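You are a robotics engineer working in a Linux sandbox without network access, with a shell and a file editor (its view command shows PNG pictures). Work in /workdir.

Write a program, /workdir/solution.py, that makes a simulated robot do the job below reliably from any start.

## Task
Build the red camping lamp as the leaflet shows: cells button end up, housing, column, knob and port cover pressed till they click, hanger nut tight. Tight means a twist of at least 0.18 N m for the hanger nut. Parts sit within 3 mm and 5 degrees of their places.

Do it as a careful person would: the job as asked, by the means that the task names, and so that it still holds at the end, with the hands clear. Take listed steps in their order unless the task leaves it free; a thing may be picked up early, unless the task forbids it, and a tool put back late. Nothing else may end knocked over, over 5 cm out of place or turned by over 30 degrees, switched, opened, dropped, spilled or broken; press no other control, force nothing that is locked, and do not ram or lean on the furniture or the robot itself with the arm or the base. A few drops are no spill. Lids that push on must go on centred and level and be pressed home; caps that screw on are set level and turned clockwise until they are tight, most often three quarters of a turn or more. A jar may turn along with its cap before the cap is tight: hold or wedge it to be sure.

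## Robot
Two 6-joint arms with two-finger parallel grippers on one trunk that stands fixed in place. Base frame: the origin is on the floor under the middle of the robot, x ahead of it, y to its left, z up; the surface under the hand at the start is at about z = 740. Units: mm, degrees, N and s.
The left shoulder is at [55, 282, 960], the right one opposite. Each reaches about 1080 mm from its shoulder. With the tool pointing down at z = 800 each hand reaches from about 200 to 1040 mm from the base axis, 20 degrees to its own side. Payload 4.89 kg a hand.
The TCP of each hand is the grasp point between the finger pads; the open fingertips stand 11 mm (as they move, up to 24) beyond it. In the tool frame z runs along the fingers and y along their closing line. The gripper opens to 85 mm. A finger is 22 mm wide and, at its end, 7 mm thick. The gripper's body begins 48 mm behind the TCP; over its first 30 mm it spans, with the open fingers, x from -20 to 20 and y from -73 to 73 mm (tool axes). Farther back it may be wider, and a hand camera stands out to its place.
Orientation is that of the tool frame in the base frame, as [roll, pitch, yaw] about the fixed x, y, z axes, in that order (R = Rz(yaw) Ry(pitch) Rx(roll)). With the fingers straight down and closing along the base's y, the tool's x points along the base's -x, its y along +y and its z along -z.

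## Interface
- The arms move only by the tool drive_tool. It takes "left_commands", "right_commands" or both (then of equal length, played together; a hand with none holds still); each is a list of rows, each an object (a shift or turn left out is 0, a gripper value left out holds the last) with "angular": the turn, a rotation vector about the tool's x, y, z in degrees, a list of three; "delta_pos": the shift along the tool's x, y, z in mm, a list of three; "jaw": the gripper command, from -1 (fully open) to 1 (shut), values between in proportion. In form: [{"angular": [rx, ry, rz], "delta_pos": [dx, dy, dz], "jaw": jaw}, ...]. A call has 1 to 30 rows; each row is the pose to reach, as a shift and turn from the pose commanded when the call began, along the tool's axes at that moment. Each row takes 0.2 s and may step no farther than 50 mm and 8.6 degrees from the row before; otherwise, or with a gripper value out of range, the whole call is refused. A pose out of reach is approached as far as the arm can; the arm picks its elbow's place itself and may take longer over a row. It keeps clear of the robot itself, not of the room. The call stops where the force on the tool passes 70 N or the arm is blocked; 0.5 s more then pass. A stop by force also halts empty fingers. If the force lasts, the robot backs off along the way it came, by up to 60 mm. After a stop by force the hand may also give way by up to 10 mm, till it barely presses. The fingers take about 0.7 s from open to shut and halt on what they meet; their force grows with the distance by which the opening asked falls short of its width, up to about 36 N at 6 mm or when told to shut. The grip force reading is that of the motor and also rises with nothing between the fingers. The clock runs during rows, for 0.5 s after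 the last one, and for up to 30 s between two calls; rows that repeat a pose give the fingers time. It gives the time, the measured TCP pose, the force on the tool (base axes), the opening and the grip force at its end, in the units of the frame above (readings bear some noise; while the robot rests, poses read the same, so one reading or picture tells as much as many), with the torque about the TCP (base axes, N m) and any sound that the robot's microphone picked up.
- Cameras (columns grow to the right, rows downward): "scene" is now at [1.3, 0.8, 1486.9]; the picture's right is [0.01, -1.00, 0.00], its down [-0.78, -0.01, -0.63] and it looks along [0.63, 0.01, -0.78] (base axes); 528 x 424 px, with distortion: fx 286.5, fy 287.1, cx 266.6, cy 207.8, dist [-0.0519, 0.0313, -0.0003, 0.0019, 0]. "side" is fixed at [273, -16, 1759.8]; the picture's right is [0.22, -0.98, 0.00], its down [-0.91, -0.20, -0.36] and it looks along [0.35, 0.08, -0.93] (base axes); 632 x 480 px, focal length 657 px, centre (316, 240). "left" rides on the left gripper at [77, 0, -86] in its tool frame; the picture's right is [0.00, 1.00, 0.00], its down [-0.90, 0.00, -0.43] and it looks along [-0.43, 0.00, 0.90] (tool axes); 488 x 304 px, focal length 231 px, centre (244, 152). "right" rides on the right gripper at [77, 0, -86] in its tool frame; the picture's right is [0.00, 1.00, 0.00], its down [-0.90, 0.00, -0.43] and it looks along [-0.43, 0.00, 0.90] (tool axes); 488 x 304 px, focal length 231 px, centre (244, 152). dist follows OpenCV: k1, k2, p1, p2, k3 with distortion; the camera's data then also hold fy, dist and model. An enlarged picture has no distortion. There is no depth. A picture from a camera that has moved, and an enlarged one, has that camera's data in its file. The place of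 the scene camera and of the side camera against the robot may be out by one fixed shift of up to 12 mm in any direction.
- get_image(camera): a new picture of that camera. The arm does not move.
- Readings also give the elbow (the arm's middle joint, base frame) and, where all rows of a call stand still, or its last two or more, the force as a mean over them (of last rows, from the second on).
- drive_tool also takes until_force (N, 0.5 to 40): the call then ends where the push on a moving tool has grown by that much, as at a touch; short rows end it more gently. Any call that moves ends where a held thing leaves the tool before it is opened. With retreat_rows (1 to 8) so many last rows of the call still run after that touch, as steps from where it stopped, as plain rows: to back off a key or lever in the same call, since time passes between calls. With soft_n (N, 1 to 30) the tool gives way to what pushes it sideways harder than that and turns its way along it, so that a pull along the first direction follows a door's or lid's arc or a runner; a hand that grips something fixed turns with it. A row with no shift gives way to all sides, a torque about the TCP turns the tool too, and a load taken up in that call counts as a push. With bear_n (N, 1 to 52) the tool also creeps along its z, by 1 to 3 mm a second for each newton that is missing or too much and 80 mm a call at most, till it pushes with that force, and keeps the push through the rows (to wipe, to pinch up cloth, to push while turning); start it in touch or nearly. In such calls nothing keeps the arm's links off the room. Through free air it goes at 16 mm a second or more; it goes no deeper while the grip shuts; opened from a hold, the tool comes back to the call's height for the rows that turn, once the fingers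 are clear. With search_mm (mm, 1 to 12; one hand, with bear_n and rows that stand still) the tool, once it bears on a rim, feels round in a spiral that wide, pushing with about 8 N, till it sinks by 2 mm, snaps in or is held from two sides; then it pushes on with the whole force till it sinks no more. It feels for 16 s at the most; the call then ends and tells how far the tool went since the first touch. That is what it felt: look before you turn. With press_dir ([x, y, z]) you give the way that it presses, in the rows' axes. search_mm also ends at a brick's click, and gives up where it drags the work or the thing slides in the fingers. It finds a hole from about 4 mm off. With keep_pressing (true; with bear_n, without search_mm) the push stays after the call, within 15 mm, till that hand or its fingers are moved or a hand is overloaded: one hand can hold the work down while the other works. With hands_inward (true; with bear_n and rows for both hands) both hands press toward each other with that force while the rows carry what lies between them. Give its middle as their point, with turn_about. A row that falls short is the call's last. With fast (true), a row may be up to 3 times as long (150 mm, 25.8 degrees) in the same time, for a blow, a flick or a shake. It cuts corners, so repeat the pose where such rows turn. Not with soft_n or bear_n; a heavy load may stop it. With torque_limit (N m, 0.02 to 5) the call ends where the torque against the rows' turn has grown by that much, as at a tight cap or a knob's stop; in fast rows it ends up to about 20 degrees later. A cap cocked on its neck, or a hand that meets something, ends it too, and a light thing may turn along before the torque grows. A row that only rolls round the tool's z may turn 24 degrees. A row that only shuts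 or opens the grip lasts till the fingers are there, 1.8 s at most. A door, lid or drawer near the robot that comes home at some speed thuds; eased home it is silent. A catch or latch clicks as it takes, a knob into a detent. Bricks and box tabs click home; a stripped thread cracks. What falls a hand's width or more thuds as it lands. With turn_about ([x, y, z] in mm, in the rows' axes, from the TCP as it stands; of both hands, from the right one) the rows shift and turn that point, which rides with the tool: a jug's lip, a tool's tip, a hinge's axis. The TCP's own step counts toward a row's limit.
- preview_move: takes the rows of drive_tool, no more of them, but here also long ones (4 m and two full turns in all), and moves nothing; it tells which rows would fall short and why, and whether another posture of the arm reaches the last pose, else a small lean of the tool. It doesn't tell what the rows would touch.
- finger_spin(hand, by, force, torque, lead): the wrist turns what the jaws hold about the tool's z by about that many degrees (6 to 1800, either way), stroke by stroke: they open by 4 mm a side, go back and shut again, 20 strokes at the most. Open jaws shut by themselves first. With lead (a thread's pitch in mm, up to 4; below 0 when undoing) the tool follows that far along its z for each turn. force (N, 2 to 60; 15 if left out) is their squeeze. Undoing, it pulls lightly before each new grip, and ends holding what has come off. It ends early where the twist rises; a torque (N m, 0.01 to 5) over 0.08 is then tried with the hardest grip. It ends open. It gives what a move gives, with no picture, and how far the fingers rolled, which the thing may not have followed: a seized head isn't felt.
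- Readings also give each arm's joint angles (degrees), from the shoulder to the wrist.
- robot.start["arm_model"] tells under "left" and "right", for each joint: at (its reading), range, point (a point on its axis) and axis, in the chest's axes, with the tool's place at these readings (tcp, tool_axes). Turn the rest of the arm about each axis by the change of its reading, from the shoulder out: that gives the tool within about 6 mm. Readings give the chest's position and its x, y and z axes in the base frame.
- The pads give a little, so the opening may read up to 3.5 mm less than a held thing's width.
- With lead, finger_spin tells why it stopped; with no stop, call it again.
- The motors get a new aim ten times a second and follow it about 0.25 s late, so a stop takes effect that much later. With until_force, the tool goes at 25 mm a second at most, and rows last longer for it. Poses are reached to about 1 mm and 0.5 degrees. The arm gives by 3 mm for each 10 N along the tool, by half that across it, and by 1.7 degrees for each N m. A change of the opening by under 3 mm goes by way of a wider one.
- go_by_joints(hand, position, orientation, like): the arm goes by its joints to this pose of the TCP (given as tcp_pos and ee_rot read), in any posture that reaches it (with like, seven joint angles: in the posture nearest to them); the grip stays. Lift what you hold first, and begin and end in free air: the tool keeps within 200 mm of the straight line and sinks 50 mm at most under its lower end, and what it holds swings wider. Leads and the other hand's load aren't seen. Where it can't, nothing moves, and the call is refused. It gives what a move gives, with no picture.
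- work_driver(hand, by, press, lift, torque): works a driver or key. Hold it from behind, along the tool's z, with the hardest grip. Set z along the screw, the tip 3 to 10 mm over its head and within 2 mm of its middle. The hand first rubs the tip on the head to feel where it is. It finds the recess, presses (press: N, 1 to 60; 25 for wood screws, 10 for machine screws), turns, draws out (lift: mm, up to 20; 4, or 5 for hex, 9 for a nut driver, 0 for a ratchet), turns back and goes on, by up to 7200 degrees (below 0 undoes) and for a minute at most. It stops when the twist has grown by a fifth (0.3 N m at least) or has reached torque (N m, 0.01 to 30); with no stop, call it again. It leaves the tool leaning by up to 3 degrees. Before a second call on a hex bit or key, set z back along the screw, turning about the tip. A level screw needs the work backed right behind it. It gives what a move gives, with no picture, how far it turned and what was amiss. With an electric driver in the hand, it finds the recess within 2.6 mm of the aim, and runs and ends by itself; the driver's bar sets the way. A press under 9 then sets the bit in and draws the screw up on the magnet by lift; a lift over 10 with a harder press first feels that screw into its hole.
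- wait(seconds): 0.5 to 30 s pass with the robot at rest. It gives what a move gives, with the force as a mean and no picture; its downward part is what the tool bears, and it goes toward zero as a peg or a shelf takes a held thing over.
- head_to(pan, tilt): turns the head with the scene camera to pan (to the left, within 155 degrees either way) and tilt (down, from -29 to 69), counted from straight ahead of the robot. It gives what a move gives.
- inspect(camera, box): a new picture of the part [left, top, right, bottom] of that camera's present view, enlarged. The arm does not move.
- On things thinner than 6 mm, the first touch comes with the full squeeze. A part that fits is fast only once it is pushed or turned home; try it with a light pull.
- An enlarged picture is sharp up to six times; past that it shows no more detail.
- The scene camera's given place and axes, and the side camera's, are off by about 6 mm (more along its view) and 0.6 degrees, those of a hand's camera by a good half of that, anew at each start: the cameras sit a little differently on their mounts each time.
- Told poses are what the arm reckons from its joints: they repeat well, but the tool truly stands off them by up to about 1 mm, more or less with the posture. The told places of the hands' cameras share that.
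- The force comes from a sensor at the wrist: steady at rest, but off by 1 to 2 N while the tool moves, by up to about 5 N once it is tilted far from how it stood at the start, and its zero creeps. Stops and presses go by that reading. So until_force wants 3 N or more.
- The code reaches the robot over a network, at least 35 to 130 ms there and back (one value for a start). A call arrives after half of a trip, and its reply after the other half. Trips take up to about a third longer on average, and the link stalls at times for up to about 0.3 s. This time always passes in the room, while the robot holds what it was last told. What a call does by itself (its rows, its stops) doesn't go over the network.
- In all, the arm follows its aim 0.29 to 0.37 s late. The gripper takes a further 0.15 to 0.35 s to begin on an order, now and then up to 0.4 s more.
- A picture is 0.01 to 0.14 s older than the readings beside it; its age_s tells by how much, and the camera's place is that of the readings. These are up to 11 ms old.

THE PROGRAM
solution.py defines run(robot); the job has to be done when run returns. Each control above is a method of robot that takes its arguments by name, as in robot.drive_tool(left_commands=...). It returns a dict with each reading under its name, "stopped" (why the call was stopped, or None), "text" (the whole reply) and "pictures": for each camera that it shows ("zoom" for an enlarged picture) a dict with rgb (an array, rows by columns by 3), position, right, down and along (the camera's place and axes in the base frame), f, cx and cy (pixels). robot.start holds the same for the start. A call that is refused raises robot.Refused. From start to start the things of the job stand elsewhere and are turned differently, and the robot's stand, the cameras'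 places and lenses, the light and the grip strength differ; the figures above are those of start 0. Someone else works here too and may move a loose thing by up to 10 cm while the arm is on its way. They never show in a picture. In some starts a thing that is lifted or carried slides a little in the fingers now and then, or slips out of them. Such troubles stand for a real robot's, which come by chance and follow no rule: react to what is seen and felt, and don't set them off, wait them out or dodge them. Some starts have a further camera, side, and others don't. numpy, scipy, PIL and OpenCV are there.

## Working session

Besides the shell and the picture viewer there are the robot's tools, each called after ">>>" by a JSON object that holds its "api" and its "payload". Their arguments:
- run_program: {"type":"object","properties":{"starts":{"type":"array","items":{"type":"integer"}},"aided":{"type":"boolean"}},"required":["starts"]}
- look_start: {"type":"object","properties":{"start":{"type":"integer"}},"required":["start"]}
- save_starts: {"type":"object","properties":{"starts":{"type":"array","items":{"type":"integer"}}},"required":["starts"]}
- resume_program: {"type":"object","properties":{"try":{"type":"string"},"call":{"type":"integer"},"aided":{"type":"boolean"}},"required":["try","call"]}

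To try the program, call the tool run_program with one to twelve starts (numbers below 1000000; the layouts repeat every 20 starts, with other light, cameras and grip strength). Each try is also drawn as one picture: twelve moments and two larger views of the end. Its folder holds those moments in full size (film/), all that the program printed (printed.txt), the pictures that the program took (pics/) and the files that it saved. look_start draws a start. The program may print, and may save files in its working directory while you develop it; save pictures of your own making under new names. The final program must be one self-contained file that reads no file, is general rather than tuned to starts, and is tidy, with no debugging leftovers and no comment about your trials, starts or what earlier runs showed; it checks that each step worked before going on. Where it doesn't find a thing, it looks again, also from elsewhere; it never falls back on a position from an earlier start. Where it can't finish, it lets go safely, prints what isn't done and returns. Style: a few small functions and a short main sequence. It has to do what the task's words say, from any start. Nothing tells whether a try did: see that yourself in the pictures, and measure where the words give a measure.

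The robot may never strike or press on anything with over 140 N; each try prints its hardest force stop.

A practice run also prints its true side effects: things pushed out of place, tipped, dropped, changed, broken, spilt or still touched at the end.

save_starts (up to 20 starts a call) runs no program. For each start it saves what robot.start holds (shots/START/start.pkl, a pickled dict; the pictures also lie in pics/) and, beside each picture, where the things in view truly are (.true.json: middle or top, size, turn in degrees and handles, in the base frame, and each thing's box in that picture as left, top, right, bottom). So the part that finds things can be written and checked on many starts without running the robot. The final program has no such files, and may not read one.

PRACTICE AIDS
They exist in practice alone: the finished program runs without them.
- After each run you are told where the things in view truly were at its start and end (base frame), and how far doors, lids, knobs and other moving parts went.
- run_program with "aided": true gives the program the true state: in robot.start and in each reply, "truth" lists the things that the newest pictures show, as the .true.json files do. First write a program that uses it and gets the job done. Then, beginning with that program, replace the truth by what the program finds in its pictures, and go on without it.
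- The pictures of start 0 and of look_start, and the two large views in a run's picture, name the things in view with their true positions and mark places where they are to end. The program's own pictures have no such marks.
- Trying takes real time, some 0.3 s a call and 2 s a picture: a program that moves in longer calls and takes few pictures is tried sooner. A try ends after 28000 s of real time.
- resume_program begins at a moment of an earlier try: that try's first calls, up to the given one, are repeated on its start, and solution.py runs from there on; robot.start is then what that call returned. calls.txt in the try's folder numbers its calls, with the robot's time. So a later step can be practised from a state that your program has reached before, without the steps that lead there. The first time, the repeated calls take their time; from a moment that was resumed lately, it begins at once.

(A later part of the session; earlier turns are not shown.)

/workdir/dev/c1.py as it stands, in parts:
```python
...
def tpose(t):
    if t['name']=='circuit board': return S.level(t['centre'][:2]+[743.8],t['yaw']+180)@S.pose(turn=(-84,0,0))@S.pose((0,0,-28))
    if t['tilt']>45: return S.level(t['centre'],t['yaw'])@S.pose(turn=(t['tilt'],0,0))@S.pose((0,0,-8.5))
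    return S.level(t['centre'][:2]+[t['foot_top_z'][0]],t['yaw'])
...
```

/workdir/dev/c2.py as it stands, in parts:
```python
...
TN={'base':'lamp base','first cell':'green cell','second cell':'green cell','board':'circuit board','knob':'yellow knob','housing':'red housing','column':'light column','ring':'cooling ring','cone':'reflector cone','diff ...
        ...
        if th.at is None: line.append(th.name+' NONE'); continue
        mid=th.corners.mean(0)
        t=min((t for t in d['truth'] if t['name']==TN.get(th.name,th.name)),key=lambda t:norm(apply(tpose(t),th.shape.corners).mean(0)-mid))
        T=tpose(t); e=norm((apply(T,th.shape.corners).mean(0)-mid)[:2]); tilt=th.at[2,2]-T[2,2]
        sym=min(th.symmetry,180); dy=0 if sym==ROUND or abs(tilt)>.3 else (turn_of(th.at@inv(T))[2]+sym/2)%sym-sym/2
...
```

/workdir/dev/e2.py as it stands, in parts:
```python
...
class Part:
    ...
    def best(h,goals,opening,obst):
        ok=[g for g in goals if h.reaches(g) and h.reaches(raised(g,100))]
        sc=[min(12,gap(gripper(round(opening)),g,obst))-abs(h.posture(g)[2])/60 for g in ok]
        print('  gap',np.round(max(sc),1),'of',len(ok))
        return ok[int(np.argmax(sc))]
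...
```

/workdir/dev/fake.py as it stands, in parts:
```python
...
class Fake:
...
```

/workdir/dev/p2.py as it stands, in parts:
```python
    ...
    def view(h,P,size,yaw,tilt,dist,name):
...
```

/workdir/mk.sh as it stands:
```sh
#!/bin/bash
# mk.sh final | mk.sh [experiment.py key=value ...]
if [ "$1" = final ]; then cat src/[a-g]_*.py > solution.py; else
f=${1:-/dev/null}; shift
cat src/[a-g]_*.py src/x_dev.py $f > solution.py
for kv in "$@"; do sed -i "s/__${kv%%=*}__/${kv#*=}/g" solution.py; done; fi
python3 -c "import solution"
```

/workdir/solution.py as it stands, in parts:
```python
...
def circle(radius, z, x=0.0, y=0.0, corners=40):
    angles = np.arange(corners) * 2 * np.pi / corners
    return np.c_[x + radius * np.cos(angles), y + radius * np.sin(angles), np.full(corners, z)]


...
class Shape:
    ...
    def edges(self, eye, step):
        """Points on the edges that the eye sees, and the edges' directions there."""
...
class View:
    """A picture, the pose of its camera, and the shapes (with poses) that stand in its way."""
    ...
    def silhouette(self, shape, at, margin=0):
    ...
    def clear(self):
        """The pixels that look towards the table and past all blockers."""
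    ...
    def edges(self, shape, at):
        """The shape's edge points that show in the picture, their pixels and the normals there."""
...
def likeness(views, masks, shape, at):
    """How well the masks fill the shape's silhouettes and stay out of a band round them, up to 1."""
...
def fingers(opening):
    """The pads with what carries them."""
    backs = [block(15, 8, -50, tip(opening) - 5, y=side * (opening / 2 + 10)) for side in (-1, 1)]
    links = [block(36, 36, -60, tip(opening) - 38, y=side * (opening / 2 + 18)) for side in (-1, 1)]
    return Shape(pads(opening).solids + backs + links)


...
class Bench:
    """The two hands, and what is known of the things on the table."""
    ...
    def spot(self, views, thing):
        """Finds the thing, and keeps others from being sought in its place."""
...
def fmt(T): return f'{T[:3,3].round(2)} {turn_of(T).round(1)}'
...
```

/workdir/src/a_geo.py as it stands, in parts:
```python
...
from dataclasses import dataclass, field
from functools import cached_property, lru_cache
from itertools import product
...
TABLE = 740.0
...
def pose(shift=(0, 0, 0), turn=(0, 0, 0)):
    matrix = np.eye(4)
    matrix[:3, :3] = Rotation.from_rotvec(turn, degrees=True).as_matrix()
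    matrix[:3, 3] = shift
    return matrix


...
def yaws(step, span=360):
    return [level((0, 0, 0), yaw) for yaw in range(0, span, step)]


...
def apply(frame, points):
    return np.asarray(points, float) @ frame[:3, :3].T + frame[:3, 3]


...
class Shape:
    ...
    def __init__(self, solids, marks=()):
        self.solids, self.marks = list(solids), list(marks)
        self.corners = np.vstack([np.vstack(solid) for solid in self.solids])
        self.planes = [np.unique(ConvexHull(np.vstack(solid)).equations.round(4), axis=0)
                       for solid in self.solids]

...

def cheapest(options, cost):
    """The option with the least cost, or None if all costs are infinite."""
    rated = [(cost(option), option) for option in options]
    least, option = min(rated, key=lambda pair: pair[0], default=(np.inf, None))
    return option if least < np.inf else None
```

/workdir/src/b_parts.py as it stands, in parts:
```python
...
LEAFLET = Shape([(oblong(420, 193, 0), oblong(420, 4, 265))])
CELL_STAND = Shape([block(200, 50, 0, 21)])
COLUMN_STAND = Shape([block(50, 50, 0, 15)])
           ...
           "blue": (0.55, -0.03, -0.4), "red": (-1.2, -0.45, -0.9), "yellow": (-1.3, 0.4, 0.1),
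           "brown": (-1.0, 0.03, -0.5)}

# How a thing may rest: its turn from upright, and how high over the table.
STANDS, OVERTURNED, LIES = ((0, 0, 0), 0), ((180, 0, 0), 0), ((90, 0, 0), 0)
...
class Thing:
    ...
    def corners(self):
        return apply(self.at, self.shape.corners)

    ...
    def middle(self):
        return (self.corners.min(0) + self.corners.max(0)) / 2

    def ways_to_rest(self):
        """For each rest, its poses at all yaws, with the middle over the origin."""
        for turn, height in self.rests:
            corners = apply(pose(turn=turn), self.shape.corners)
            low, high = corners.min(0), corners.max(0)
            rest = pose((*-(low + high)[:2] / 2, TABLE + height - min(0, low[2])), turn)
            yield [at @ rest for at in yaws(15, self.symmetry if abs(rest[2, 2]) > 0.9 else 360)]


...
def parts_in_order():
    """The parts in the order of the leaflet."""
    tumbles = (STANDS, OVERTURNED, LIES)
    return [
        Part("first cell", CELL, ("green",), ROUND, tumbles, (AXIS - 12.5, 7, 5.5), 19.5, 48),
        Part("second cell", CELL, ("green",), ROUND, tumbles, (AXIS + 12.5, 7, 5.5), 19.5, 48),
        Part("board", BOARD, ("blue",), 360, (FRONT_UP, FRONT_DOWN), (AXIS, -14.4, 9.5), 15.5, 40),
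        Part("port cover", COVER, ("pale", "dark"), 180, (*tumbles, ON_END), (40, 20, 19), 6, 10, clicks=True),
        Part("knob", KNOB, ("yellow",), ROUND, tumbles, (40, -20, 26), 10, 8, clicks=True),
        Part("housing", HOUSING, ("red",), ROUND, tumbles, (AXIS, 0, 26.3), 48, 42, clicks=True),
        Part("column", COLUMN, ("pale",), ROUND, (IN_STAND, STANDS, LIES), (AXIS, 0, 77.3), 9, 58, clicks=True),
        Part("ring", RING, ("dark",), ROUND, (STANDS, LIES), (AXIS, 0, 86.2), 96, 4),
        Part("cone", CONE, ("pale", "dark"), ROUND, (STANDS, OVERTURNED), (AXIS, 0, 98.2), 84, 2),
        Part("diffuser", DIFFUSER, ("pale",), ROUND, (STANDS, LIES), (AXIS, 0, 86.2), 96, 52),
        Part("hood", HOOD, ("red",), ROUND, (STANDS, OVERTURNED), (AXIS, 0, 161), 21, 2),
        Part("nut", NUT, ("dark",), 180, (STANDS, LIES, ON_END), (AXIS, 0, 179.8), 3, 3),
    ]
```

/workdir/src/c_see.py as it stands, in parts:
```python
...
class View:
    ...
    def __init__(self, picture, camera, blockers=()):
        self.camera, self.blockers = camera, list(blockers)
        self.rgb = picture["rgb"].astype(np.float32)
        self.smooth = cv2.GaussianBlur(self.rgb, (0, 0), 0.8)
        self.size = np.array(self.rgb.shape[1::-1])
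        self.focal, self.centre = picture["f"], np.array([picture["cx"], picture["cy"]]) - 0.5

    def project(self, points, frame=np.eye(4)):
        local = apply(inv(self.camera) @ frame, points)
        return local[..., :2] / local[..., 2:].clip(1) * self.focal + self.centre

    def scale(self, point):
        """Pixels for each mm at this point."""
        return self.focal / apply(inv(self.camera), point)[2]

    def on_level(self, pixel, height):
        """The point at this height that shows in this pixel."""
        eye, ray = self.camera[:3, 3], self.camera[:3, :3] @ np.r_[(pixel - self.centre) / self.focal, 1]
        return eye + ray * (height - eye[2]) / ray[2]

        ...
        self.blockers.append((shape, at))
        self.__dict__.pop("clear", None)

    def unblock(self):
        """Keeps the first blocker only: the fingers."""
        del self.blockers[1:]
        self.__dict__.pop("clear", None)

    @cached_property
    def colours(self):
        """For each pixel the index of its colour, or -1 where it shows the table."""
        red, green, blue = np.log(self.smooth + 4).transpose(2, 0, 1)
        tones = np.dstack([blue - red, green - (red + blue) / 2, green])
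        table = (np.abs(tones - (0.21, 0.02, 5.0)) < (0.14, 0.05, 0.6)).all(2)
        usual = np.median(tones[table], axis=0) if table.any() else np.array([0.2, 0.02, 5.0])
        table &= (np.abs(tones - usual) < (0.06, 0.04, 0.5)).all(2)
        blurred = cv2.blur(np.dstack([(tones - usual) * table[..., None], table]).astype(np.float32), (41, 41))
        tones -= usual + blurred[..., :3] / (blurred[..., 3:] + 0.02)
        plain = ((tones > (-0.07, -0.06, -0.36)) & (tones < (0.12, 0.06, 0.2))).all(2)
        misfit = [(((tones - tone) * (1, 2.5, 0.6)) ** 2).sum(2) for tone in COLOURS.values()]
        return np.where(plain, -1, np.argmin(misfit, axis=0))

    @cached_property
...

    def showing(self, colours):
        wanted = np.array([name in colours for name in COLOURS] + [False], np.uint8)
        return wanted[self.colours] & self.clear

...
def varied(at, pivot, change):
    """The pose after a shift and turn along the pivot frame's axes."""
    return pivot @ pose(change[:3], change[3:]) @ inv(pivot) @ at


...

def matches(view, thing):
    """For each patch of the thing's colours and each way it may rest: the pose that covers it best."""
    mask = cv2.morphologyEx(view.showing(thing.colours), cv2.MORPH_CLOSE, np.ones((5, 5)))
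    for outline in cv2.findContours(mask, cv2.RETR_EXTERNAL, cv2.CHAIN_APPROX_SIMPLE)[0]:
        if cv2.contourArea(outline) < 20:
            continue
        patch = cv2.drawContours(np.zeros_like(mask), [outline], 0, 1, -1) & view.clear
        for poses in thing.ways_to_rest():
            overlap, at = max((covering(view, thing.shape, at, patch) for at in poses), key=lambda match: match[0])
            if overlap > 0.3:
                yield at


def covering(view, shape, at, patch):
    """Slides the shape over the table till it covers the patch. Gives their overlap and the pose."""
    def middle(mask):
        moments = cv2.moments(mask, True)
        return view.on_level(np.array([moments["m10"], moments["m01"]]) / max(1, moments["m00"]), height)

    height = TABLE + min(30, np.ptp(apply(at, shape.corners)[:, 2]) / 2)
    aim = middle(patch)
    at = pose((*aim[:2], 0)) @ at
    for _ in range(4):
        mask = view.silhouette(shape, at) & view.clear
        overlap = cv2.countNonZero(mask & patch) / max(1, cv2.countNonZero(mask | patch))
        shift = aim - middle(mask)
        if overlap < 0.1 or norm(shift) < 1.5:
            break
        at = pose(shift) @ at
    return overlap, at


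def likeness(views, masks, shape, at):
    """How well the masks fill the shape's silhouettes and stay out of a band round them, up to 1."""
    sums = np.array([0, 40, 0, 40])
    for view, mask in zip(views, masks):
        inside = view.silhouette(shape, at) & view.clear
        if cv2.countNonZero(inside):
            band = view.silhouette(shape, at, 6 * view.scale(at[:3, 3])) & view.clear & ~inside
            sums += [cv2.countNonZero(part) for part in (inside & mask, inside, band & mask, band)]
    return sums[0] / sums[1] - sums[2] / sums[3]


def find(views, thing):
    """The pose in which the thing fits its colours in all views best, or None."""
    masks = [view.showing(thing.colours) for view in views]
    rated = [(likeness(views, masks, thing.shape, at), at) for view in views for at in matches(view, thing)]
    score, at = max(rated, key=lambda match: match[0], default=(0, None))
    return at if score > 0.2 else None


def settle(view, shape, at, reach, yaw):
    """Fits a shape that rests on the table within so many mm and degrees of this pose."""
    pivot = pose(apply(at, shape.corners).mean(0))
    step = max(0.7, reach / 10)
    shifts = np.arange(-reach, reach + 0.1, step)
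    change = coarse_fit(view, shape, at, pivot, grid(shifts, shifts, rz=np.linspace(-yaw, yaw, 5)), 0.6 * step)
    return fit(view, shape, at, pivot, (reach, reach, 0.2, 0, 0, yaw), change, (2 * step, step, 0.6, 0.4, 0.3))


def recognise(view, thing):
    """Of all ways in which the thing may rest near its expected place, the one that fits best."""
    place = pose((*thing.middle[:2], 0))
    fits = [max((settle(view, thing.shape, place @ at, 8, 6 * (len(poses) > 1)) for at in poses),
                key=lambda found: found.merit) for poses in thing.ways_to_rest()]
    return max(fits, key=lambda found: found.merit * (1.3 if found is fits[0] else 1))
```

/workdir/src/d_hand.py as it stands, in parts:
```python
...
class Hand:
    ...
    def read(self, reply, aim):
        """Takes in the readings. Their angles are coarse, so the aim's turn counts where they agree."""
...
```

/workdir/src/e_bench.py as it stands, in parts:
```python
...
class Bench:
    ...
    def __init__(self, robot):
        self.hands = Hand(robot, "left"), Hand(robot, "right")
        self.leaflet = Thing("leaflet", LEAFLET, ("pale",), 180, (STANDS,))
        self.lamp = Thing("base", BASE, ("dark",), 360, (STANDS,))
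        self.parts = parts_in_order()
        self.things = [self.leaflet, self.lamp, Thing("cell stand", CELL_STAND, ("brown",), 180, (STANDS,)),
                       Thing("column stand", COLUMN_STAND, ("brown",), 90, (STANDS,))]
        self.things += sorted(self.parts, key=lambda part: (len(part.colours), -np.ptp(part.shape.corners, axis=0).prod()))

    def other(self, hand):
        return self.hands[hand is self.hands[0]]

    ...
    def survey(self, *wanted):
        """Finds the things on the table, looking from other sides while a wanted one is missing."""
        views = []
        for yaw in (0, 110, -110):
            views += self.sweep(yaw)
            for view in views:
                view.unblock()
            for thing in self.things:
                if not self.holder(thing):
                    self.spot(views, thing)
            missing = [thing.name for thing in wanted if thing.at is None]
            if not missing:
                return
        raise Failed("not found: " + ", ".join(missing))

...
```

View /workdir/pics/a.png

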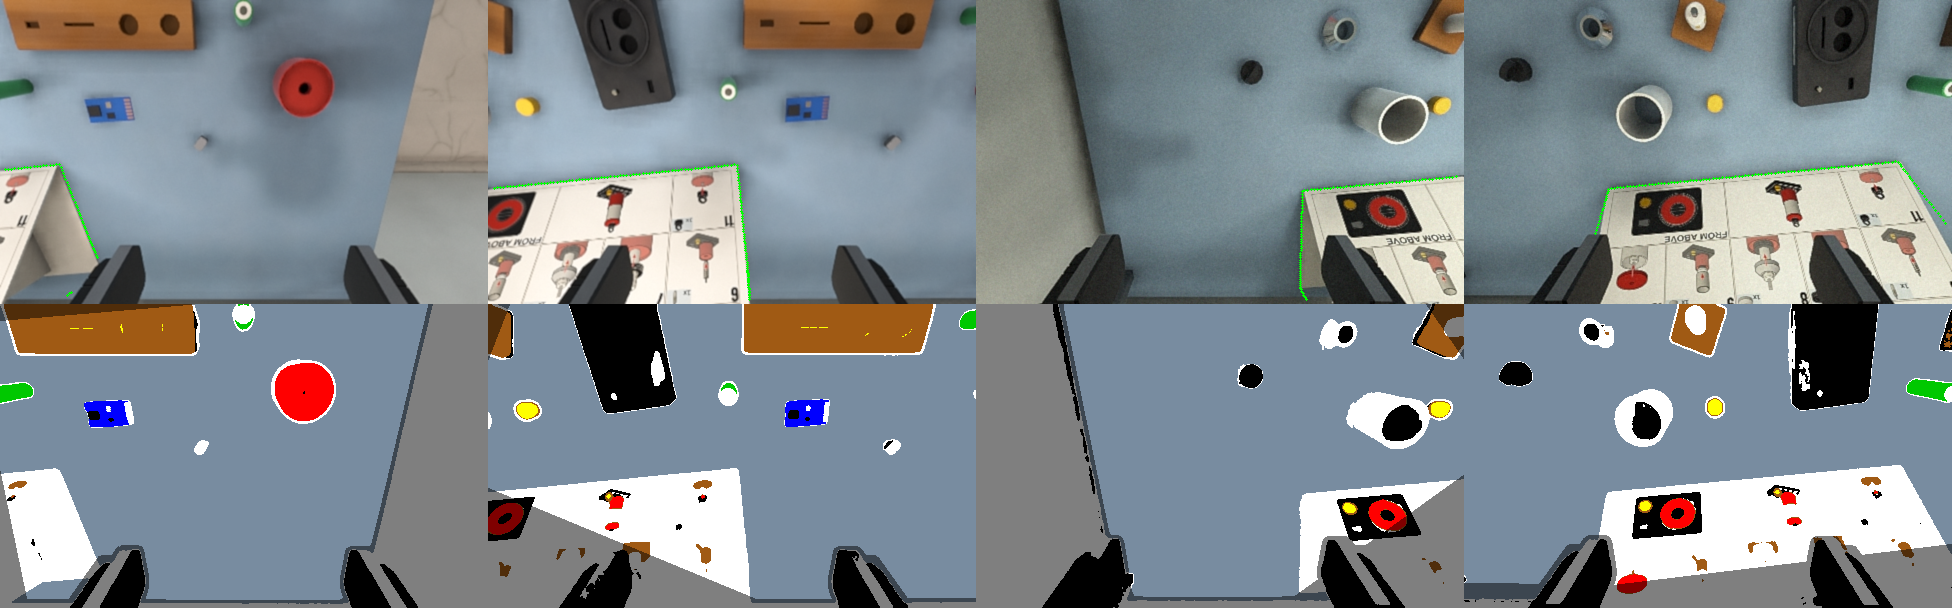

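```bash
cd /workdir && python3 - <<'E'
p='src/c_see.py'; s=open(p).read()
a=s.index("def matches("); b=s.index("def covering(")
s=s[:a]+'''def matches(view, thing):
    """For each patch of the thing's colours and each way it may rest: the rest's odds and a pose."""
    mask = cv2.morphologyEx(view.showing(thing.colours), cv2.MORPH_CLOSE, np.ones((5, 5)))
    for outline in cv2.findContours(mask, cv2.RETR_EXTERNAL, cv2.CHAIN_APPROX_SIMPLE)[0]:
        if cv2.contourArea(outline) < 20:
            continue
        patch = cv2.drawContours(np.zeros_like(mask), [outline], 0, 1, -1) & view.clear
        for odds, poses in thing.ways_to_rest():
            overlap, at = best(covering(view, thing.shape, at, patch) for at in poses)
            if overlap > 0.3:
                yield odds, at


'''+s[b:]
a=s.index("def find(views"); b=s.index("def settle(")
s=s[:a]+'''def climb(rate, shape, at):
    """Slides and turns the shape on the table while its rating grows. Gives the rating and the pose."""
    size = np.ptp(shape.corners, axis=0).max()
    score, step = rate(at), size / 6
    while step > 1:
        pivot = pose(apply(at, shape.corners).mean(0))
        changes = np.diag([step, step, 0, 0, 0, 150 * step / size])[[0, 1, 5]]
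        rival, moved = best((rate(moved), moved) for moved in (varied(at, pivot, c) for c in (*changes, *-changes)))
        score, at, step = (rival, moved, step) if rival > score else (score, at, step / 2)
    return score, at


def find(views, thing):
    """The pose in which the thing fits its colours in all views best, or None."""
    rate = partial(likeness, views, [view.showing(thing.colours) for view in views], thing.shape)
    guesses = sorted((match for view in views for match in matches(view, thing)),
                     key=lambda match: -match[0] * rate(match[1]))
    climbed = [(odds, *climb(rate, thing.shape, at)) for odds, at in guesses[:4]]
    score, at = best([(0.25, None)] + [(odds * score, at) for odds, score, at in climbed])
    return at


'''+s[b:]
a=s.index("def recognise(")
s=s[:a]+'''def recognise(view, thing):
    """Of all ways in which the thing may rest near its expected place, the one that fits best."""
    place = pose((*thing.middle[:2], 0))
    fits = [(odds, settle(view, thing.shape, place @ at, 8, 6 * (len(poses) > 1)))
            for odds, poses in thing.ways_to_rest() for at in poses]
    return best((odds * found.merit, found) for odds, found in fits)[1]

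'''
open(p,'w').write(s)
p='src/a_geo.py'; s=open(p).read()
s=s.replace("cached_property, lru_cache","cached_property, lru_cache, partial")
a=s.index("def cheapest(")
s=s[:a]+'''def best(rated):
    """Of pairs of a rating and a value, the one with the highest rating."""
    return max(rated, key=lambda pair: pair[0])


def cheapest(options, cost):
    """The option with the least cost, or None if all costs are infinite."""
    return best([(-np.inf, None)] + [(-cost(option), option) for option in options])[1]

'''
open(p,'w').write(s)
p='src/b_parts.py'; s=open(p).read()
s=s.replace('''"""For each rest, its poses at all yaws, with the middle over the origin."""''','''"""For each rest, its odds and its poses at all yaws, with the middle over the origin."""''')
s=s.replace('''            yield [at @ rest for at in yaws(15, self.symmetry if abs(rest[2, 2]) > 0.9 else 360)]''','''            odds = 1.3 if (turn, height) == self.rests[0] else 1
            yield odds, [at @ rest for at in yaws(15, self.symmetry if abs(rest[2, 2]) > 0.9 else 360)]''')
open(p,'w').write(s)
p='dev/c2.py'; s=open(p).read()
s=s.replace("mid=th.corners.mean(0)","mid=th.middle").replace("apply(tpose(t),th.shape.corners).mean(0)-mid","np.array(t['centre'])-mid").replace("apply(T,th.shape.corners).mean(0)-mid","np.array(t['centre'])-mid")
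open(p,'w').write(s)
E
./mk.sh; python3 dev/c2.py $(seq 20 2 38) > /tmp/o1 2>&1 & python3 dev/c2.py $(seq 21 2 39) > /tmp/o2 2>&1; wait; sort /tmp/o1 /tmp/o2
```

```text
20 12s leaflet e11
21 12s leaflet e4 | diffuser e3 | column NONE | nut e1 y-8 | board e3 | ring e3 | knob e3
22 13s leaflet e7 | housing e3 | nut e1 y9 | cone e316
23 12s leaflet e3 | cone e1066
24 12s leaflet e4 | port cover e0 y-8
25 13s leaflet e3 | nut e1 y10 | port cover e1 y-8
26 13s leaflet e3 | nut e1 y15 | cone e3
27 13s leaflet e5 | cone e624
28 14s column e300! | cone e4
29 13s leaflet e12 | nut e0 y10 | board e3 | cone e414
30 10s leaflet e13 | nut e1 y-11 | board e3 | port cover e1 y-9
31 9s board e3
32 9s nut e2 y16 | port cover e1 y-10
33 10s leaflet e7 | column stand e3 | first cell e3 | board e3 | cone e592 | port cover e6!
34 9s leaflet e3 | port cover e2!
35 9s leaflet e4 | column stand e3 | cone e588
36 7s leaflet e3 | diffuser e455 | nut e2 y13 | port cover e1 y20
37 7s leaflet e3 | column stand e3 | nut e1 y8 | second cell e3 | board e3
38 7s base e3 | nut e1 y-9 | port cover e0 y9
39 8s leaflet e3 | nut e2 y9 | cone e462 | port cover e1 y8
```

```bash
cd /workdir && cat > dev/c7.py <<'E'
import sys,time; sys.path[:0]=['/workdir/dev','/workdir']
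import data,numpy as np,cv2,fake
from solution import *
from c1 import tpose
from c2 import TN
sets=data.sets()
pal=np.array([(0,0,0),(255,255,255),(0,200,0),(0,0,255),(255,0,0),(255,255,0),(160,90,20),(120,140,160)],np.uint8)
cols=[]
for arg in sys.argv[1:]:
    s,name=arg.split(':'); d=sets[int(s)]; b=Bench(fake.Fake())
    views=[View(p,p['camera'],[(fingers(85),p['tool'])]) for p in d['views'] if p['tag']=='sv']
    for th in b.things:
        if th.name==name: break
        b.spot(views,th)
    at=find(views,th); T=tpose([t for t in d['truth'] if t['name']==TN.get(name,name)][0])
    masks=[v.showing(th.colours) for v in views]
    print(arg,'found',None if at is None else (at[:3,3].round(),round(likeness(views,masks,th.shape,at),2)),'true',T[:3,3],round(likeness(views,masks,th.shape,T),2))
    ims=[]
    for A in (T if at is None else at,T):
        v=max(views,key=lambda v:(v.silhouette(th.shape,A)&v.clear).sum()+1e-3*v.silhouette(th.shape,A).sum())
        a=np.ascontiguousarray(v.rgb.astype(np.uint8)); l=(pal[v.colours]*(v.clear[...,None]*.5+.5)).astype(np.uint8)
        for im in (a,l):
            cv2.drawContours(im,cv2.findContours(v.silhouette(th.shape,A),cv2.RETR_EXTERNAL,cv2.CHAIN_APPROX_NONE)[0],-1,(255,0,255),1)
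        ims+=[a,l]
    cols.append(np.hstack(ims))
cv2.imwrite('pics/a.png',np.vstack(cols)[...,::-1])
E
python3 dev/c7.py 21:column 35:cone 36:diffuser 28:column
```

```text
21:column found None true [ 552. -159.  747.] 0.7
35:cone found (array([ 985., -571.,  740.]), np.float64(0.67)) true [ 504. -233.  740.] 0.63
36:diffuser found (array([710.,  13., 740.]), np.float64(0.6)) true [ 686. -441.  740.] 0.53
28:column found (array([797., 164., 749.]), np.float64(0.41)) true [ 605. -120.  747.] 0.78
```

View /workdir/pics/a.png

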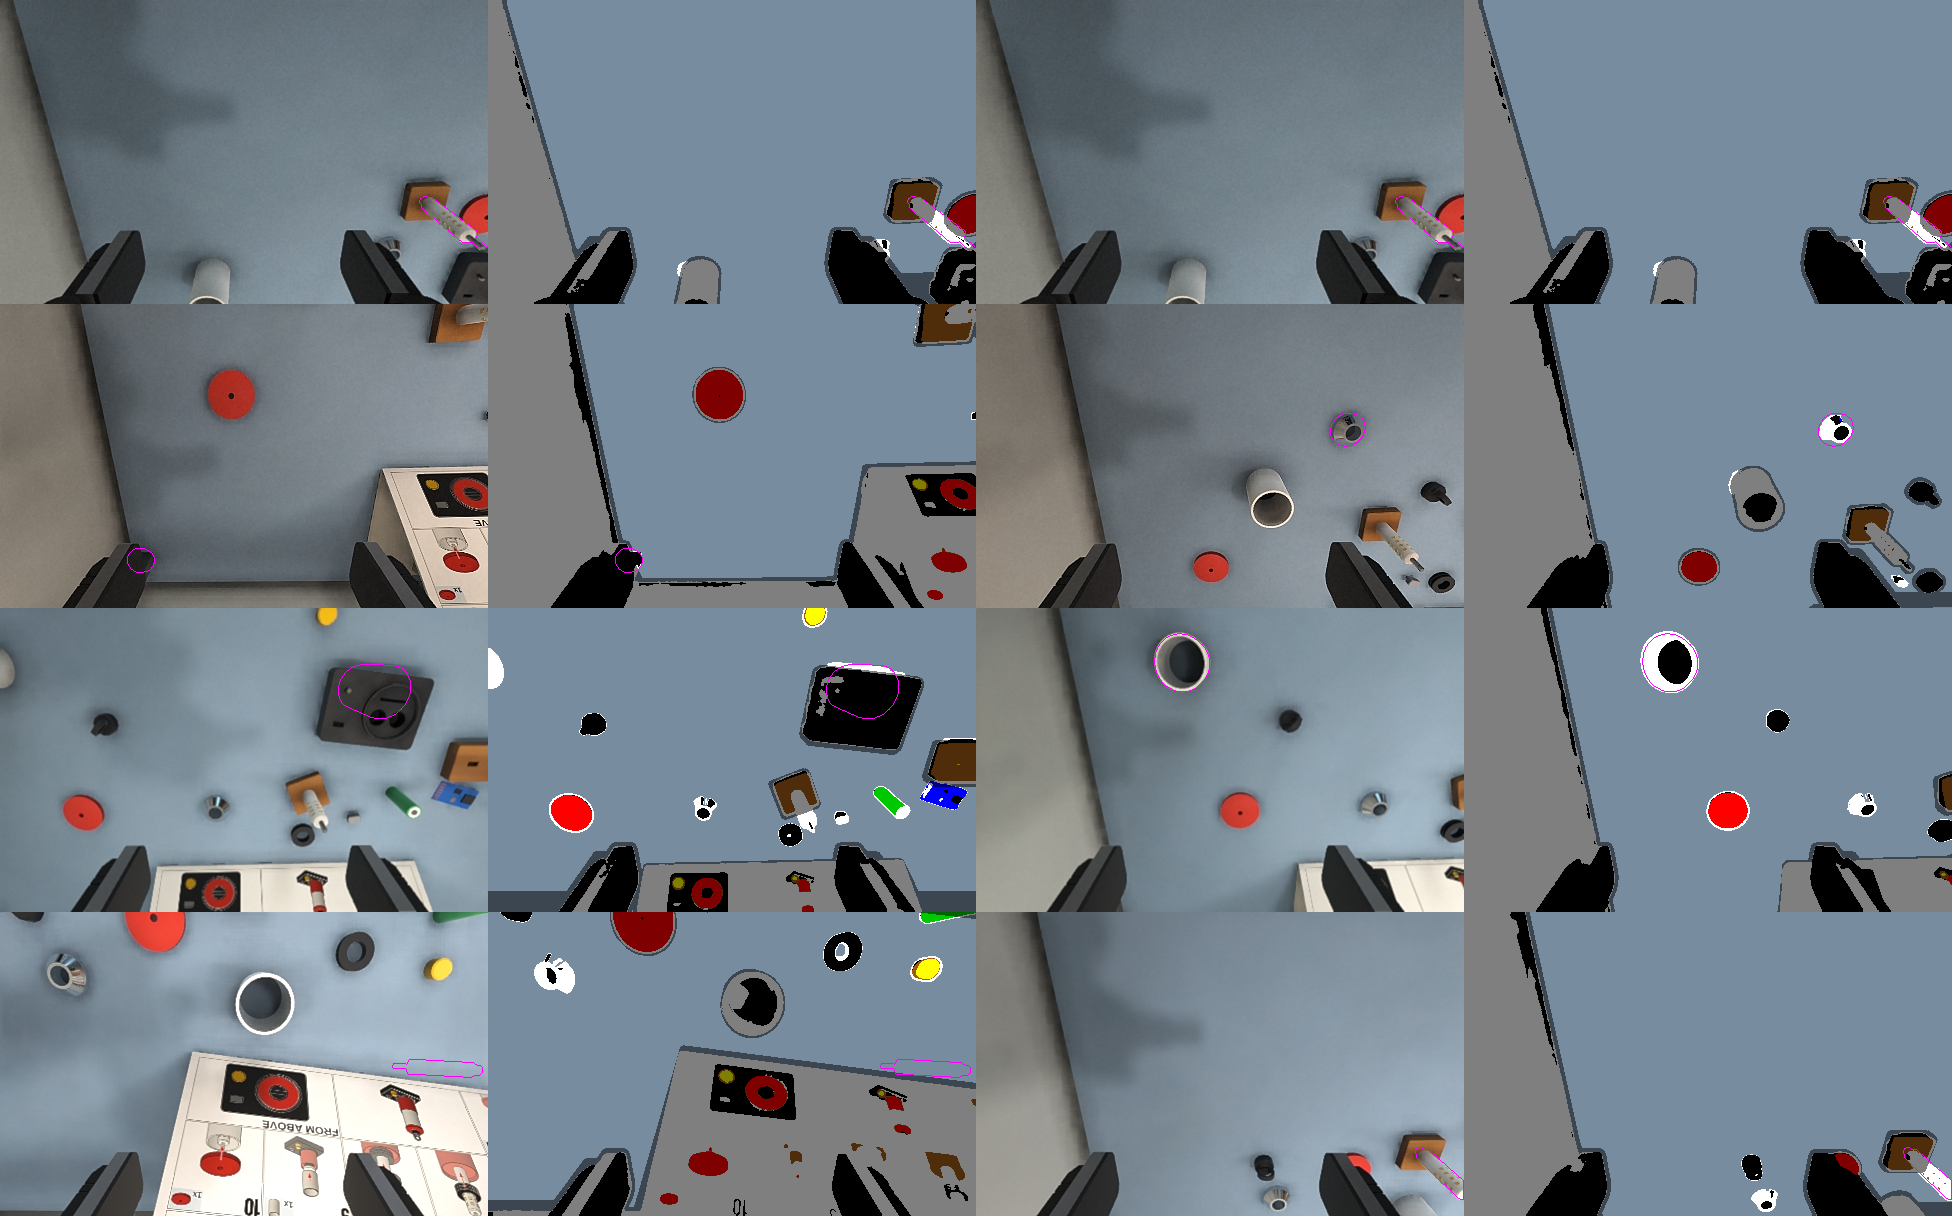

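```bash
cd /workdir && python3 - <<'E'
p='src/c_see.py'; s=open(p).read()
a=s.index("def likeness("); b=s.index("def climb(")
s=s[:a]+'''def likeness(views, masks, shape, at):
    """How well the masks fill the shape's silhouettes and stay out of a band round them, up to 1.
    What is hidden of the shape counts a little against it."""
    sums = np.array([0, 40, 0, 0, 40])
    for view, mask in zip(views, masks):
        whole = view.silhouette(shape, at)
        if cv2.countNonZero(whole):
            band = view.silhouette(shape, at, 6 * view.scale(at[:3, 3])) & view.clear & ~whole
            sums += [cv2.countNonZero(part) for part in (whole & mask, whole & view.clear, whole, band & mask, band)]
    return sums[0] / (0.8 * sums[1] + 0.2 * sums[2]) - sums[3] / sums[4]


'''+s[b:]
open(p,'w').write(s)
p='src/e_bench.py'; s=open(p).read()
a=s.index("        self.things = [self.leaflet"); b=s.index("    def other(")
s=s[:a]+'''        stands = [Thing("cell stand", CELL_STAND, ("brown",), 180, (STANDS,)),
                  Thing("column stand", COLUMN_STAND, ("brown",), 90, (STANDS,))]
        self.things = sorted([self.leaflet, self.lamp, *stands, *self.parts],
                             key=lambda thing: (len(thing.colours), -thing.shape.size))

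'''+s[b:]
open(p,'w').write(s)
p='src/a_geo.py'; s=open(p).read()
s=s.replace("        self.planes = [np.unique","        self.size = np.ptp(self.corners, axis=0).max()\n        self.planes = [np.unique")
open(p,'w').write(s)
p='src/c_see.py'; s=open(p).read()
s=s.replace('''    size = np.ptp(shape.corners, axis=0).max()
    score, step = rate(at), size / 6''','''    score, step = rate(at), shape.size / 6''').replace("150 * step / size","150 * step / shape.size")
open(p,'w').write(s)
p='dev/c2.py'; s=open(p).read()
s=s.replace("        b.spot(views,th)\n","        masks=[v.showing(th.colours) for v in views]; cl=[v.clear for v in views]; b.spot(views,th)\n        if th.at is not None:\n            for v,c in zip(views,cl): v.__dict__['clear']=c\n            sc=likeness(views,masks,th.shape,th.at)\n            for v in views: del v.__dict__['clear']\n            if sc<.45: line.append(f'{th.name} s{sc:.2f}')\n")
open(p,'w').write(s)
E
./mk.sh; python3 dev/c2.py $(seq 20 2 38) > /tmp/o1 2>&1 & python3 dev/c2.py $(seq 21 2 39) > /tmp/o2 2>&1; wait; sort /tmp/o1 /tmp/o2
```

```text
20 12s leaflet s0.42 | leaflet e11
21 11s leaflet s0.34 | leaflet e4 | diffuser e3 | board e3 | knob e3
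22 12s leaflet e7 | housing e3 | nut e1 y9 | cone e1011
23 11s leaflet e3
24 11s leaflet e4 | port cover e0 y-8
25 12s nut e1 y10 | port cover e1 y-8
26 12s leaflet e3 | nut e1 y15 | cone e3
27 12s leaflet e5 | diffuser s0.40
28 13s leaflet s0.24 | cone e4
29 12s leaflet e12 | board e3 | nut e0 y10
30 9s leaflet e13 | board e3 | nut e1 y-11 | port cover e1 y-9
31 9s board e3
32 9s nut e2 y16 | port cover e1 y-10
33 10s leaflet s0.33 | leaflet e7 | column e3 | first cell e3 | board e3 | column stand e3 | port cover e3 y7
34 8s leaflet s0.43 | leaflet e3 | port cover e2!
35 9s leaflet e4
36 8s leaflet s0.21 | leaflet e165 y90 | nut e2 y13 | ring e3
37 9s leaflet e3 | second cell e3 | board e3 | nut e1 y8
38 8s base e3 | column s0.31 | column e94 | nut e1 y-9 | port cover e0 y9
39 10s leaflet s0.39 | leaflet e3 | nut e2 y9 | port cover e1 y8
```

```bash
cd /workdir && python3 dev/c7.py 22:cone 36:leaflet 38:column
```

```text
22:cone found (array([981., 502., 740.]), np.float64(0.57)) true [ 731. -478.  740.] 0.53
36:leaflet found (array([1189.,   62.,  740.]), np.float64(0.55)) true [1078.  -63.  740.] 0.58
38:column found (array([682.,  -3., 747.]), np.float64(0.31)) true [591. -27. 747.] 0.76
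```

View /workdir/pics/a.png

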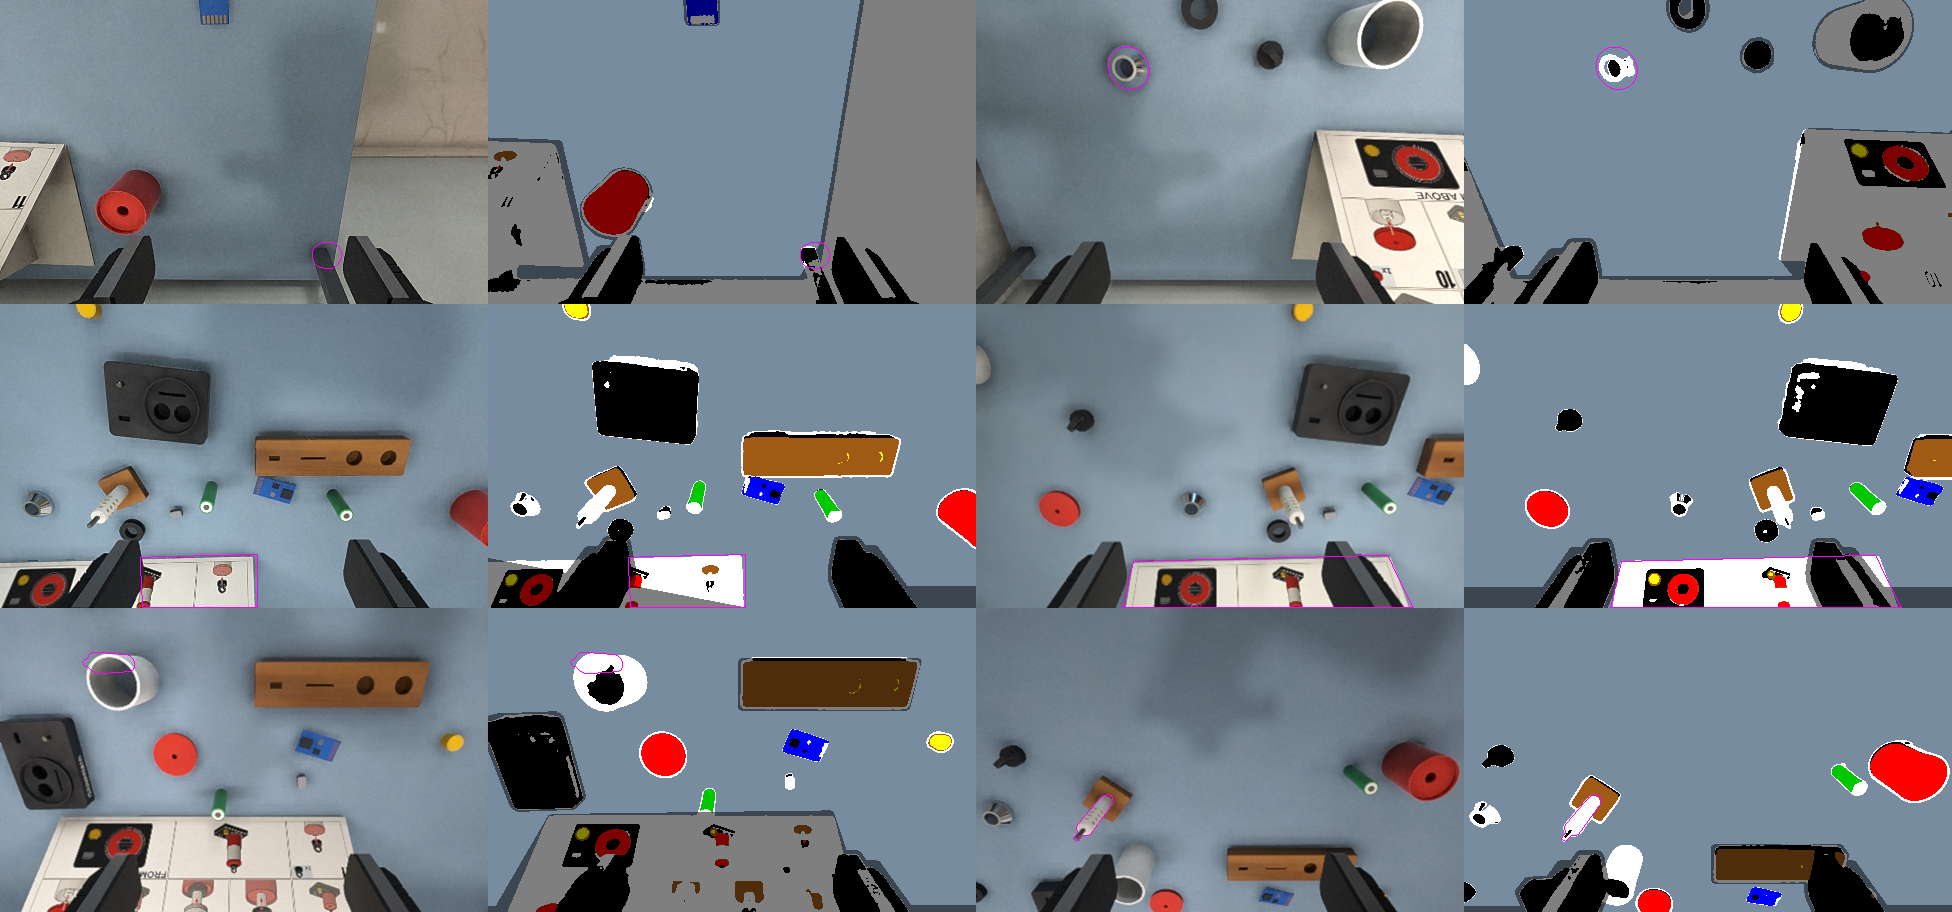

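```bash
cd /workdir && python3 - <<'E'
p='src/c_see.py'; s=open(p).read()
a=s.index("def likeness("); b=s.index("def climb(")
s=s[:a]+'''def likeness(views, masks, shape, at):
    """How well the masks fill the shape's silhouettes and stay out of a band round them, up to 1.
    Being hidden, or in few views, counts a little against it."""
    counts = [(0, 40, 0, 0, 40)]
    for view, mask in zip(views, masks):
        whole = view.silhouette(shape, at)
        if cv2.countNonZero(whole):
            band = view.silhouette(shape, at, 6 * view.scale(at[:3, 3])) & view.clear & ~whole
            counts.append([cv2.countNonZero(part) for part in (whole & mask, whole & view.clear, whole, band & mask, band)])
    filled, shown, whole, spilt, band = np.sum(counts, axis=0)
    return filled / (0.8 * shown + 0.2 * whole + 0.5 * whole / max(1, len(counts) - 1)) - spilt / band


'''+s[b:]
s=s.replace('''        return np.where(plain, -1, np.argmin(misfit, axis=0))
''','''        index = np.argmin(misfit, axis=0)
        warm = cv2.dilate(np.isin(index, WARM).astype(np.uint8), np.ones((5, 5))) > 0
        return np.where(plain | warm & (index == PALE), -1, index)
''').replace('''"""For each pixel the index of its colour, or -1 where it shows the table."""''','''"""For each pixel the index of its colour, or -1 for the table and the pale fringes of warm colours."""''')
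s=s.replace("best([(0.25, None)]","best([(0.2, None)]")
open(p,'w').write(s)
p='src/b_parts.py'; s=open(p).read()
s=s.replace('''           "brown": (-1.0, 0.03, -0.5)}
''','''           "brown": (-1.0, 0.03, -0.5)}
PALE, WARM = 1, (4, 5, 6)
''')
open(p,'w').write(s)
p='src/e_bench.py'; s=open(p).read()
a=s.index("        stands = [Thing("); b=s.index("    def other(")
s=s[:a]+'''        # In the order of the search: what is large or plain in colour comes first.
        self.things = [self.leaflet, self.lamp, Thing("cell stand", CELL_STAND, ("brown",), 180, (STANDS,)),
                       *sorted(self.parts, key=lambda part: (len(part.colours), -part.shape.size)),
                       Thing("column stand", COLUMN_STAND, ("brown",), 90, (STANDS,))]

'''+s[b:]
s=s.replace('LEAFLET, ("pale",)','LEAFLET, ("pale", "dark", "red")')
open(p,'w').write(s)
p='dev/c2.py'; s=open(p).read(); s=s.replace("sc<.45","sc<.4"); open(p,'w').write(s)
E
./mk.sh; python3 dev/c2.py $(seq 20 2 38) > /tmp/o1 2>&1 & python3 dev/c2.py $(seq 21 2 39) > /tmp/o2 2>&1; wait; sort /tmp/o1 /tmp/o2
```

```text
20 12s leaflet e11
21 12s leaflet s0.36 | leaflet e4 | diffuser e3 | board e3 | knob e3
22 12s leaflet e7 | housing e3 | nut e1 y9 | cone e3
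23 11s leaflet e3 | board e3
24 10s leaflet e4 | port cover e0 y-8
25 10s nut e1 y10 | port cover e1 y-8
26 11s leaflet e3
27 12s leaflet e5 | diffuser s0.27 | diffuser e7!
28 12s leaflet s0.27 | leaflet e3 | cone e4
29 10s leaflet e3 | board e3 | nut e0 y10
30 9s leaflet e13 | board e3 | nut e1 y-11 | port cover e1 y-9
31 8s board e3
32 8s nut e2 y16 | port cover e1 y-10
33 8s leaflet s0.31 | leaflet e7 | first cell e3 | board e3 | port cover e3 y20 | column stand e3
34 8s leaflet s0.37 | leaflet e3 | port cover e2!
35 8s leaflet e4
36 8s leaflet s0.18 | leaflet e61 | nut e2 y17 | ring e3
37 8s leaflet e3 | diffuser s0.37 | second cell e3 | board e3 | nut e1 y8 | column stand e3
38 9s leaflet s0.08 | leaflet e10 y2 | base e3 | nut e1 y-9 | port cover e0 y9
39 9s leaflet s0.34 | leaflet e3 | nut e2 y9 | port cover e1 y8
```

```bash
cd /workdir && python3 - <<'E'
p='src/c_see.py'; s=open(p).read()
a=s.index("    def on_level("); b=s.index("    @cached_property\n    def colours")
s=s[:a]+'''    def on_level(self, pixels, height):
        """The points at this height that show in these pixels."""
        eye, rays = self.camera[:3, 3], (pixels - self.centre) / self.focal @ self.camera[:3, :2].T + self.camera[:3, 2]
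        return eye + rays * (height - eye[2]) / rays[..., 2:]

    def covered(self, groups, at=np.eye(4), margin=0):
        """The mask of the pixels that these groups of points enclose."""
        mask = np.zeros(self.size[::-1], np.uint8)
        for points in groups:
            outline = cv2.convexHull((self.project(points, at).clip(-9e3, 9e3) * 8).astype(np.int32))
            cv2.fillConvexPoly(mask, outline, 1, shift=3)
            if margin:
                cv2.polylines(mask, [outline], True, 1, round(2 * margin), shift=3)
        return mask

    def silhouette(self, shape, at, margin=0):
        return self.covered(map(np.vstack, shape.solids), at, margin)

    def table_points(self):
        bare = cv2.erode((self.colours < 0).astype(np.uint8), np.ones((13, 13)))
        return self.on_level(4 * np.argwhere(bare[::4, ::4])[:, ::-1], TABLE)

    def begin_search(self, table):
        """Clears the pixels between these points of the table, except for the first blocker's."""
        del self.blockers[1:]
        ahead = table[apply(inv(self.camera), table)[:, 2] > 100]
        self.clear = self.covered([ahead] if len(ahead) else []) & ~self.silhouette(*self.blockers[0], 3)

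    def block(self, shape, at):
        self.blockers.append((shape, at))
        self.clear &= ~self.silhouette(shape, at, 3)

'''+s[b:]
a=s.index("    @cached_property\n    def clear"); b=s.index("    def showing(")
s=s[:a]+s[b:]
s=s.replace("        self.camera, self.blockers = camera, list(blockers)\n","        self.camera, self.blockers, self.clear = camera, list(blockers), None\n")
open(p,'w').write(s)
p='src/e_bench.py'; s=open(p).read()
s=s.replace('''            for view in views:
                view.unblock()
''','''            table = np.vstack([view.table_points() for view in views])
            for view in views:
                view.begin_search(table)
''')
open(p,'w').write(s)
for p in('dev/c2.py','dev/c7.py'):
    s=open(p).read()
    s=s.replace("if p['tag']=='sv']\n","if p['tag']=='sv']\n    tb=np.vstack([v.table_points() for v in views]); [v.begin_search(tb) for v in views]\n")
    s=s.replace("cl=[v.clear for v in views]","cl=[v.clear.copy() for v in views]").replace("            for v,c in zip(views,cl): v.__dict__['clear']=c\n","            new=[v.clear for v in views]\n            for v,c in zip(views,cl): v.clear=c\n").replace("for v in views: del v.__dict__['clear']","for v,c in zip(views,new): v.clear=c")
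    open(p,'w').write(s)
E
./mk.sh; python3 dev/c2.py $(seq 20 2 38) > /tmp/o1 2>&1 & python3 dev/c2.py $(seq 21 2 39) > /tmp/o2 2>&1; wait; sort /tmp/o1 /tmp/o2
```

```text
20 12s leaflet e3
21 12s leaflet e4 | diffuser e3 | board e3 | knob e3
22 12s leaflet e8 | nut e1 y9 | cone e3
23 11s leaflet e3 | board e3
24 11s leaflet e4 | port cover e0 y-8
25 11s nut e1 y10 | port cover e1 y-8
26 11s leaflet e3
27 12s leaflet e5 | diffuser s0.27 | diffuser e7!
28 12s cone e4
29 10s leaflet e3 | board e3 | nut e0 y10
30 8s leaflet e13 | board e3 | nut e1 y-11 | port cover e1 y-9
31 8s board e3
32 8s leaflet e13 | nut e2 y16 | port cover e1 y-10
33 8s leaflet e7 | first cell e3 | board e3 | port cover e3 y20 | column stand e3
34 7s leaflet e3 | port cover e2!
35 7s leaflet e4
36 7s leaflet e3 | nut e2 y17 | ring e3
37 7s leaflet e3 | diffuser s0.37 | second cell e3 | board e3 | nut e1 y8 | column stand e3
38 7s leaflet s0.15 | leaflet e10 y2 | base e3 | nut e1 y-9 | port cover e0 y9
39 9s leaflet e3 | nut e2 y9 | port cover e1 y8
```

```bash
cd /workdir && sed -i 's/DIFFUSER, ("pale",)/DIFFUSER, ("pale", "dark")/' src/b_parts.py && sed -i 's/key=lambda part: (len(part.colours), -part.shape.size))/key=lambda part: (part.shape is CONE or part.shape is COVER, -part.shape.size))/' src/e_bench.py && ./mk.sh && cat > dev/c6.py <<'E'
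import sys,time; sys.path[:0]=['/workdir/dev','/workdir']
import data,numpy as np,cv2,fake
from solution import *
from c1 import tpose
sets=data.sets(); rows=[]
for s in map(int,sys.argv[1:]):
    d=sets[s]; b=Bench(fake.Fake())
    views=[View(p,p['camera'],[(fingers(85),p['tool'])]) for p in d['views'] if p['tag']=='sv']
    tb=np.vstack([v.table_points() for v in views]); [v.begin_search(tb) for v in views]
    T=tpose([t for t in d['truth'] if t['name']=='leaflet'][0]); A=find(views,b.leaflet)
    vs=sorted(views,key=lambda v:-len(v.edges(LEAFLET,A)[0]))[:4]
    print(s,'true',fmt(T),'find',fmt(A))
    ims=[]
    for v in vs:
        r=settle(v,LEAFLET,A,15,8); print('   ',fmt(r.at),round(r.share,2),r.merit)
        a=np.ascontiguousarray(v.rgb.astype(np.uint8))
        for u in v.edges(LEAFLET,T)[1]: cv2.circle(a,tuple(np.round(u).astype(int)),0,(0,255,0),-1)
        for u in v.edges(LEAFLET,r.at)[1]: cv2.circle(a,tuple(np.round(u).astype(int)),0,(255,0,0),-1)
        ims.append(a)
    rows.append(np.hstack(ims))
cv2.imwrite('pics/a.png',np.vstack(rows)[...,::-1])
E
python3 dev/c6.py 30 32 38
```

```text
30 true [885.  71. 740.] [  0.   0. -87.] find [883.07  70.09 740.  ] [ 0.   0.  93.1]
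    [885.15  58.45 739.99] [ 0. -0. 93.] 0.7 63
    [886.77  71.51 740.  ] [-0.   0.  93.1] 0.9 102
    [884.35  68.81 739.99] [-0.   0.  92.9] 0.75 55
    [886.7   72.44 740.  ] [ 0.  0. 93.] 0.72 41
32 true [847. -70. 740.] [ -0.  -0. -91.] find [845.03 -70.35 740.  ] [ 0.   0.  88.4]
    [847.4  -57.02 740.  ] [-0.   0.  88.9] 0.7 69
    [848.25 -71.76 740.  ] [ 0.  -0.  88.9] 0.99 135
    [847.51 -69.55 739.97] [ 0.  -0.  88.9] 0.82 81
    [848.39 -73.33 739.98] [ 0.  0. 89.] 0.63 24
38 true [984.  73. 740.] [  0.   0. -90.] find [979.74  72.55 740.  ] [ 0.   0.  91.6]
    [993.77  75.1  739.98] [ 0. -0. 92.] 0.57 17
    [985.8   73.39 740.  ] [ 0.  -0.  90.9] 0.79 61
    [987.99  70.02 740.  ] [-0.   0.  91.3] 0.74 42
    [987.65  75.   740.  ] [ 0.  0. 90.] 0.93 35
```

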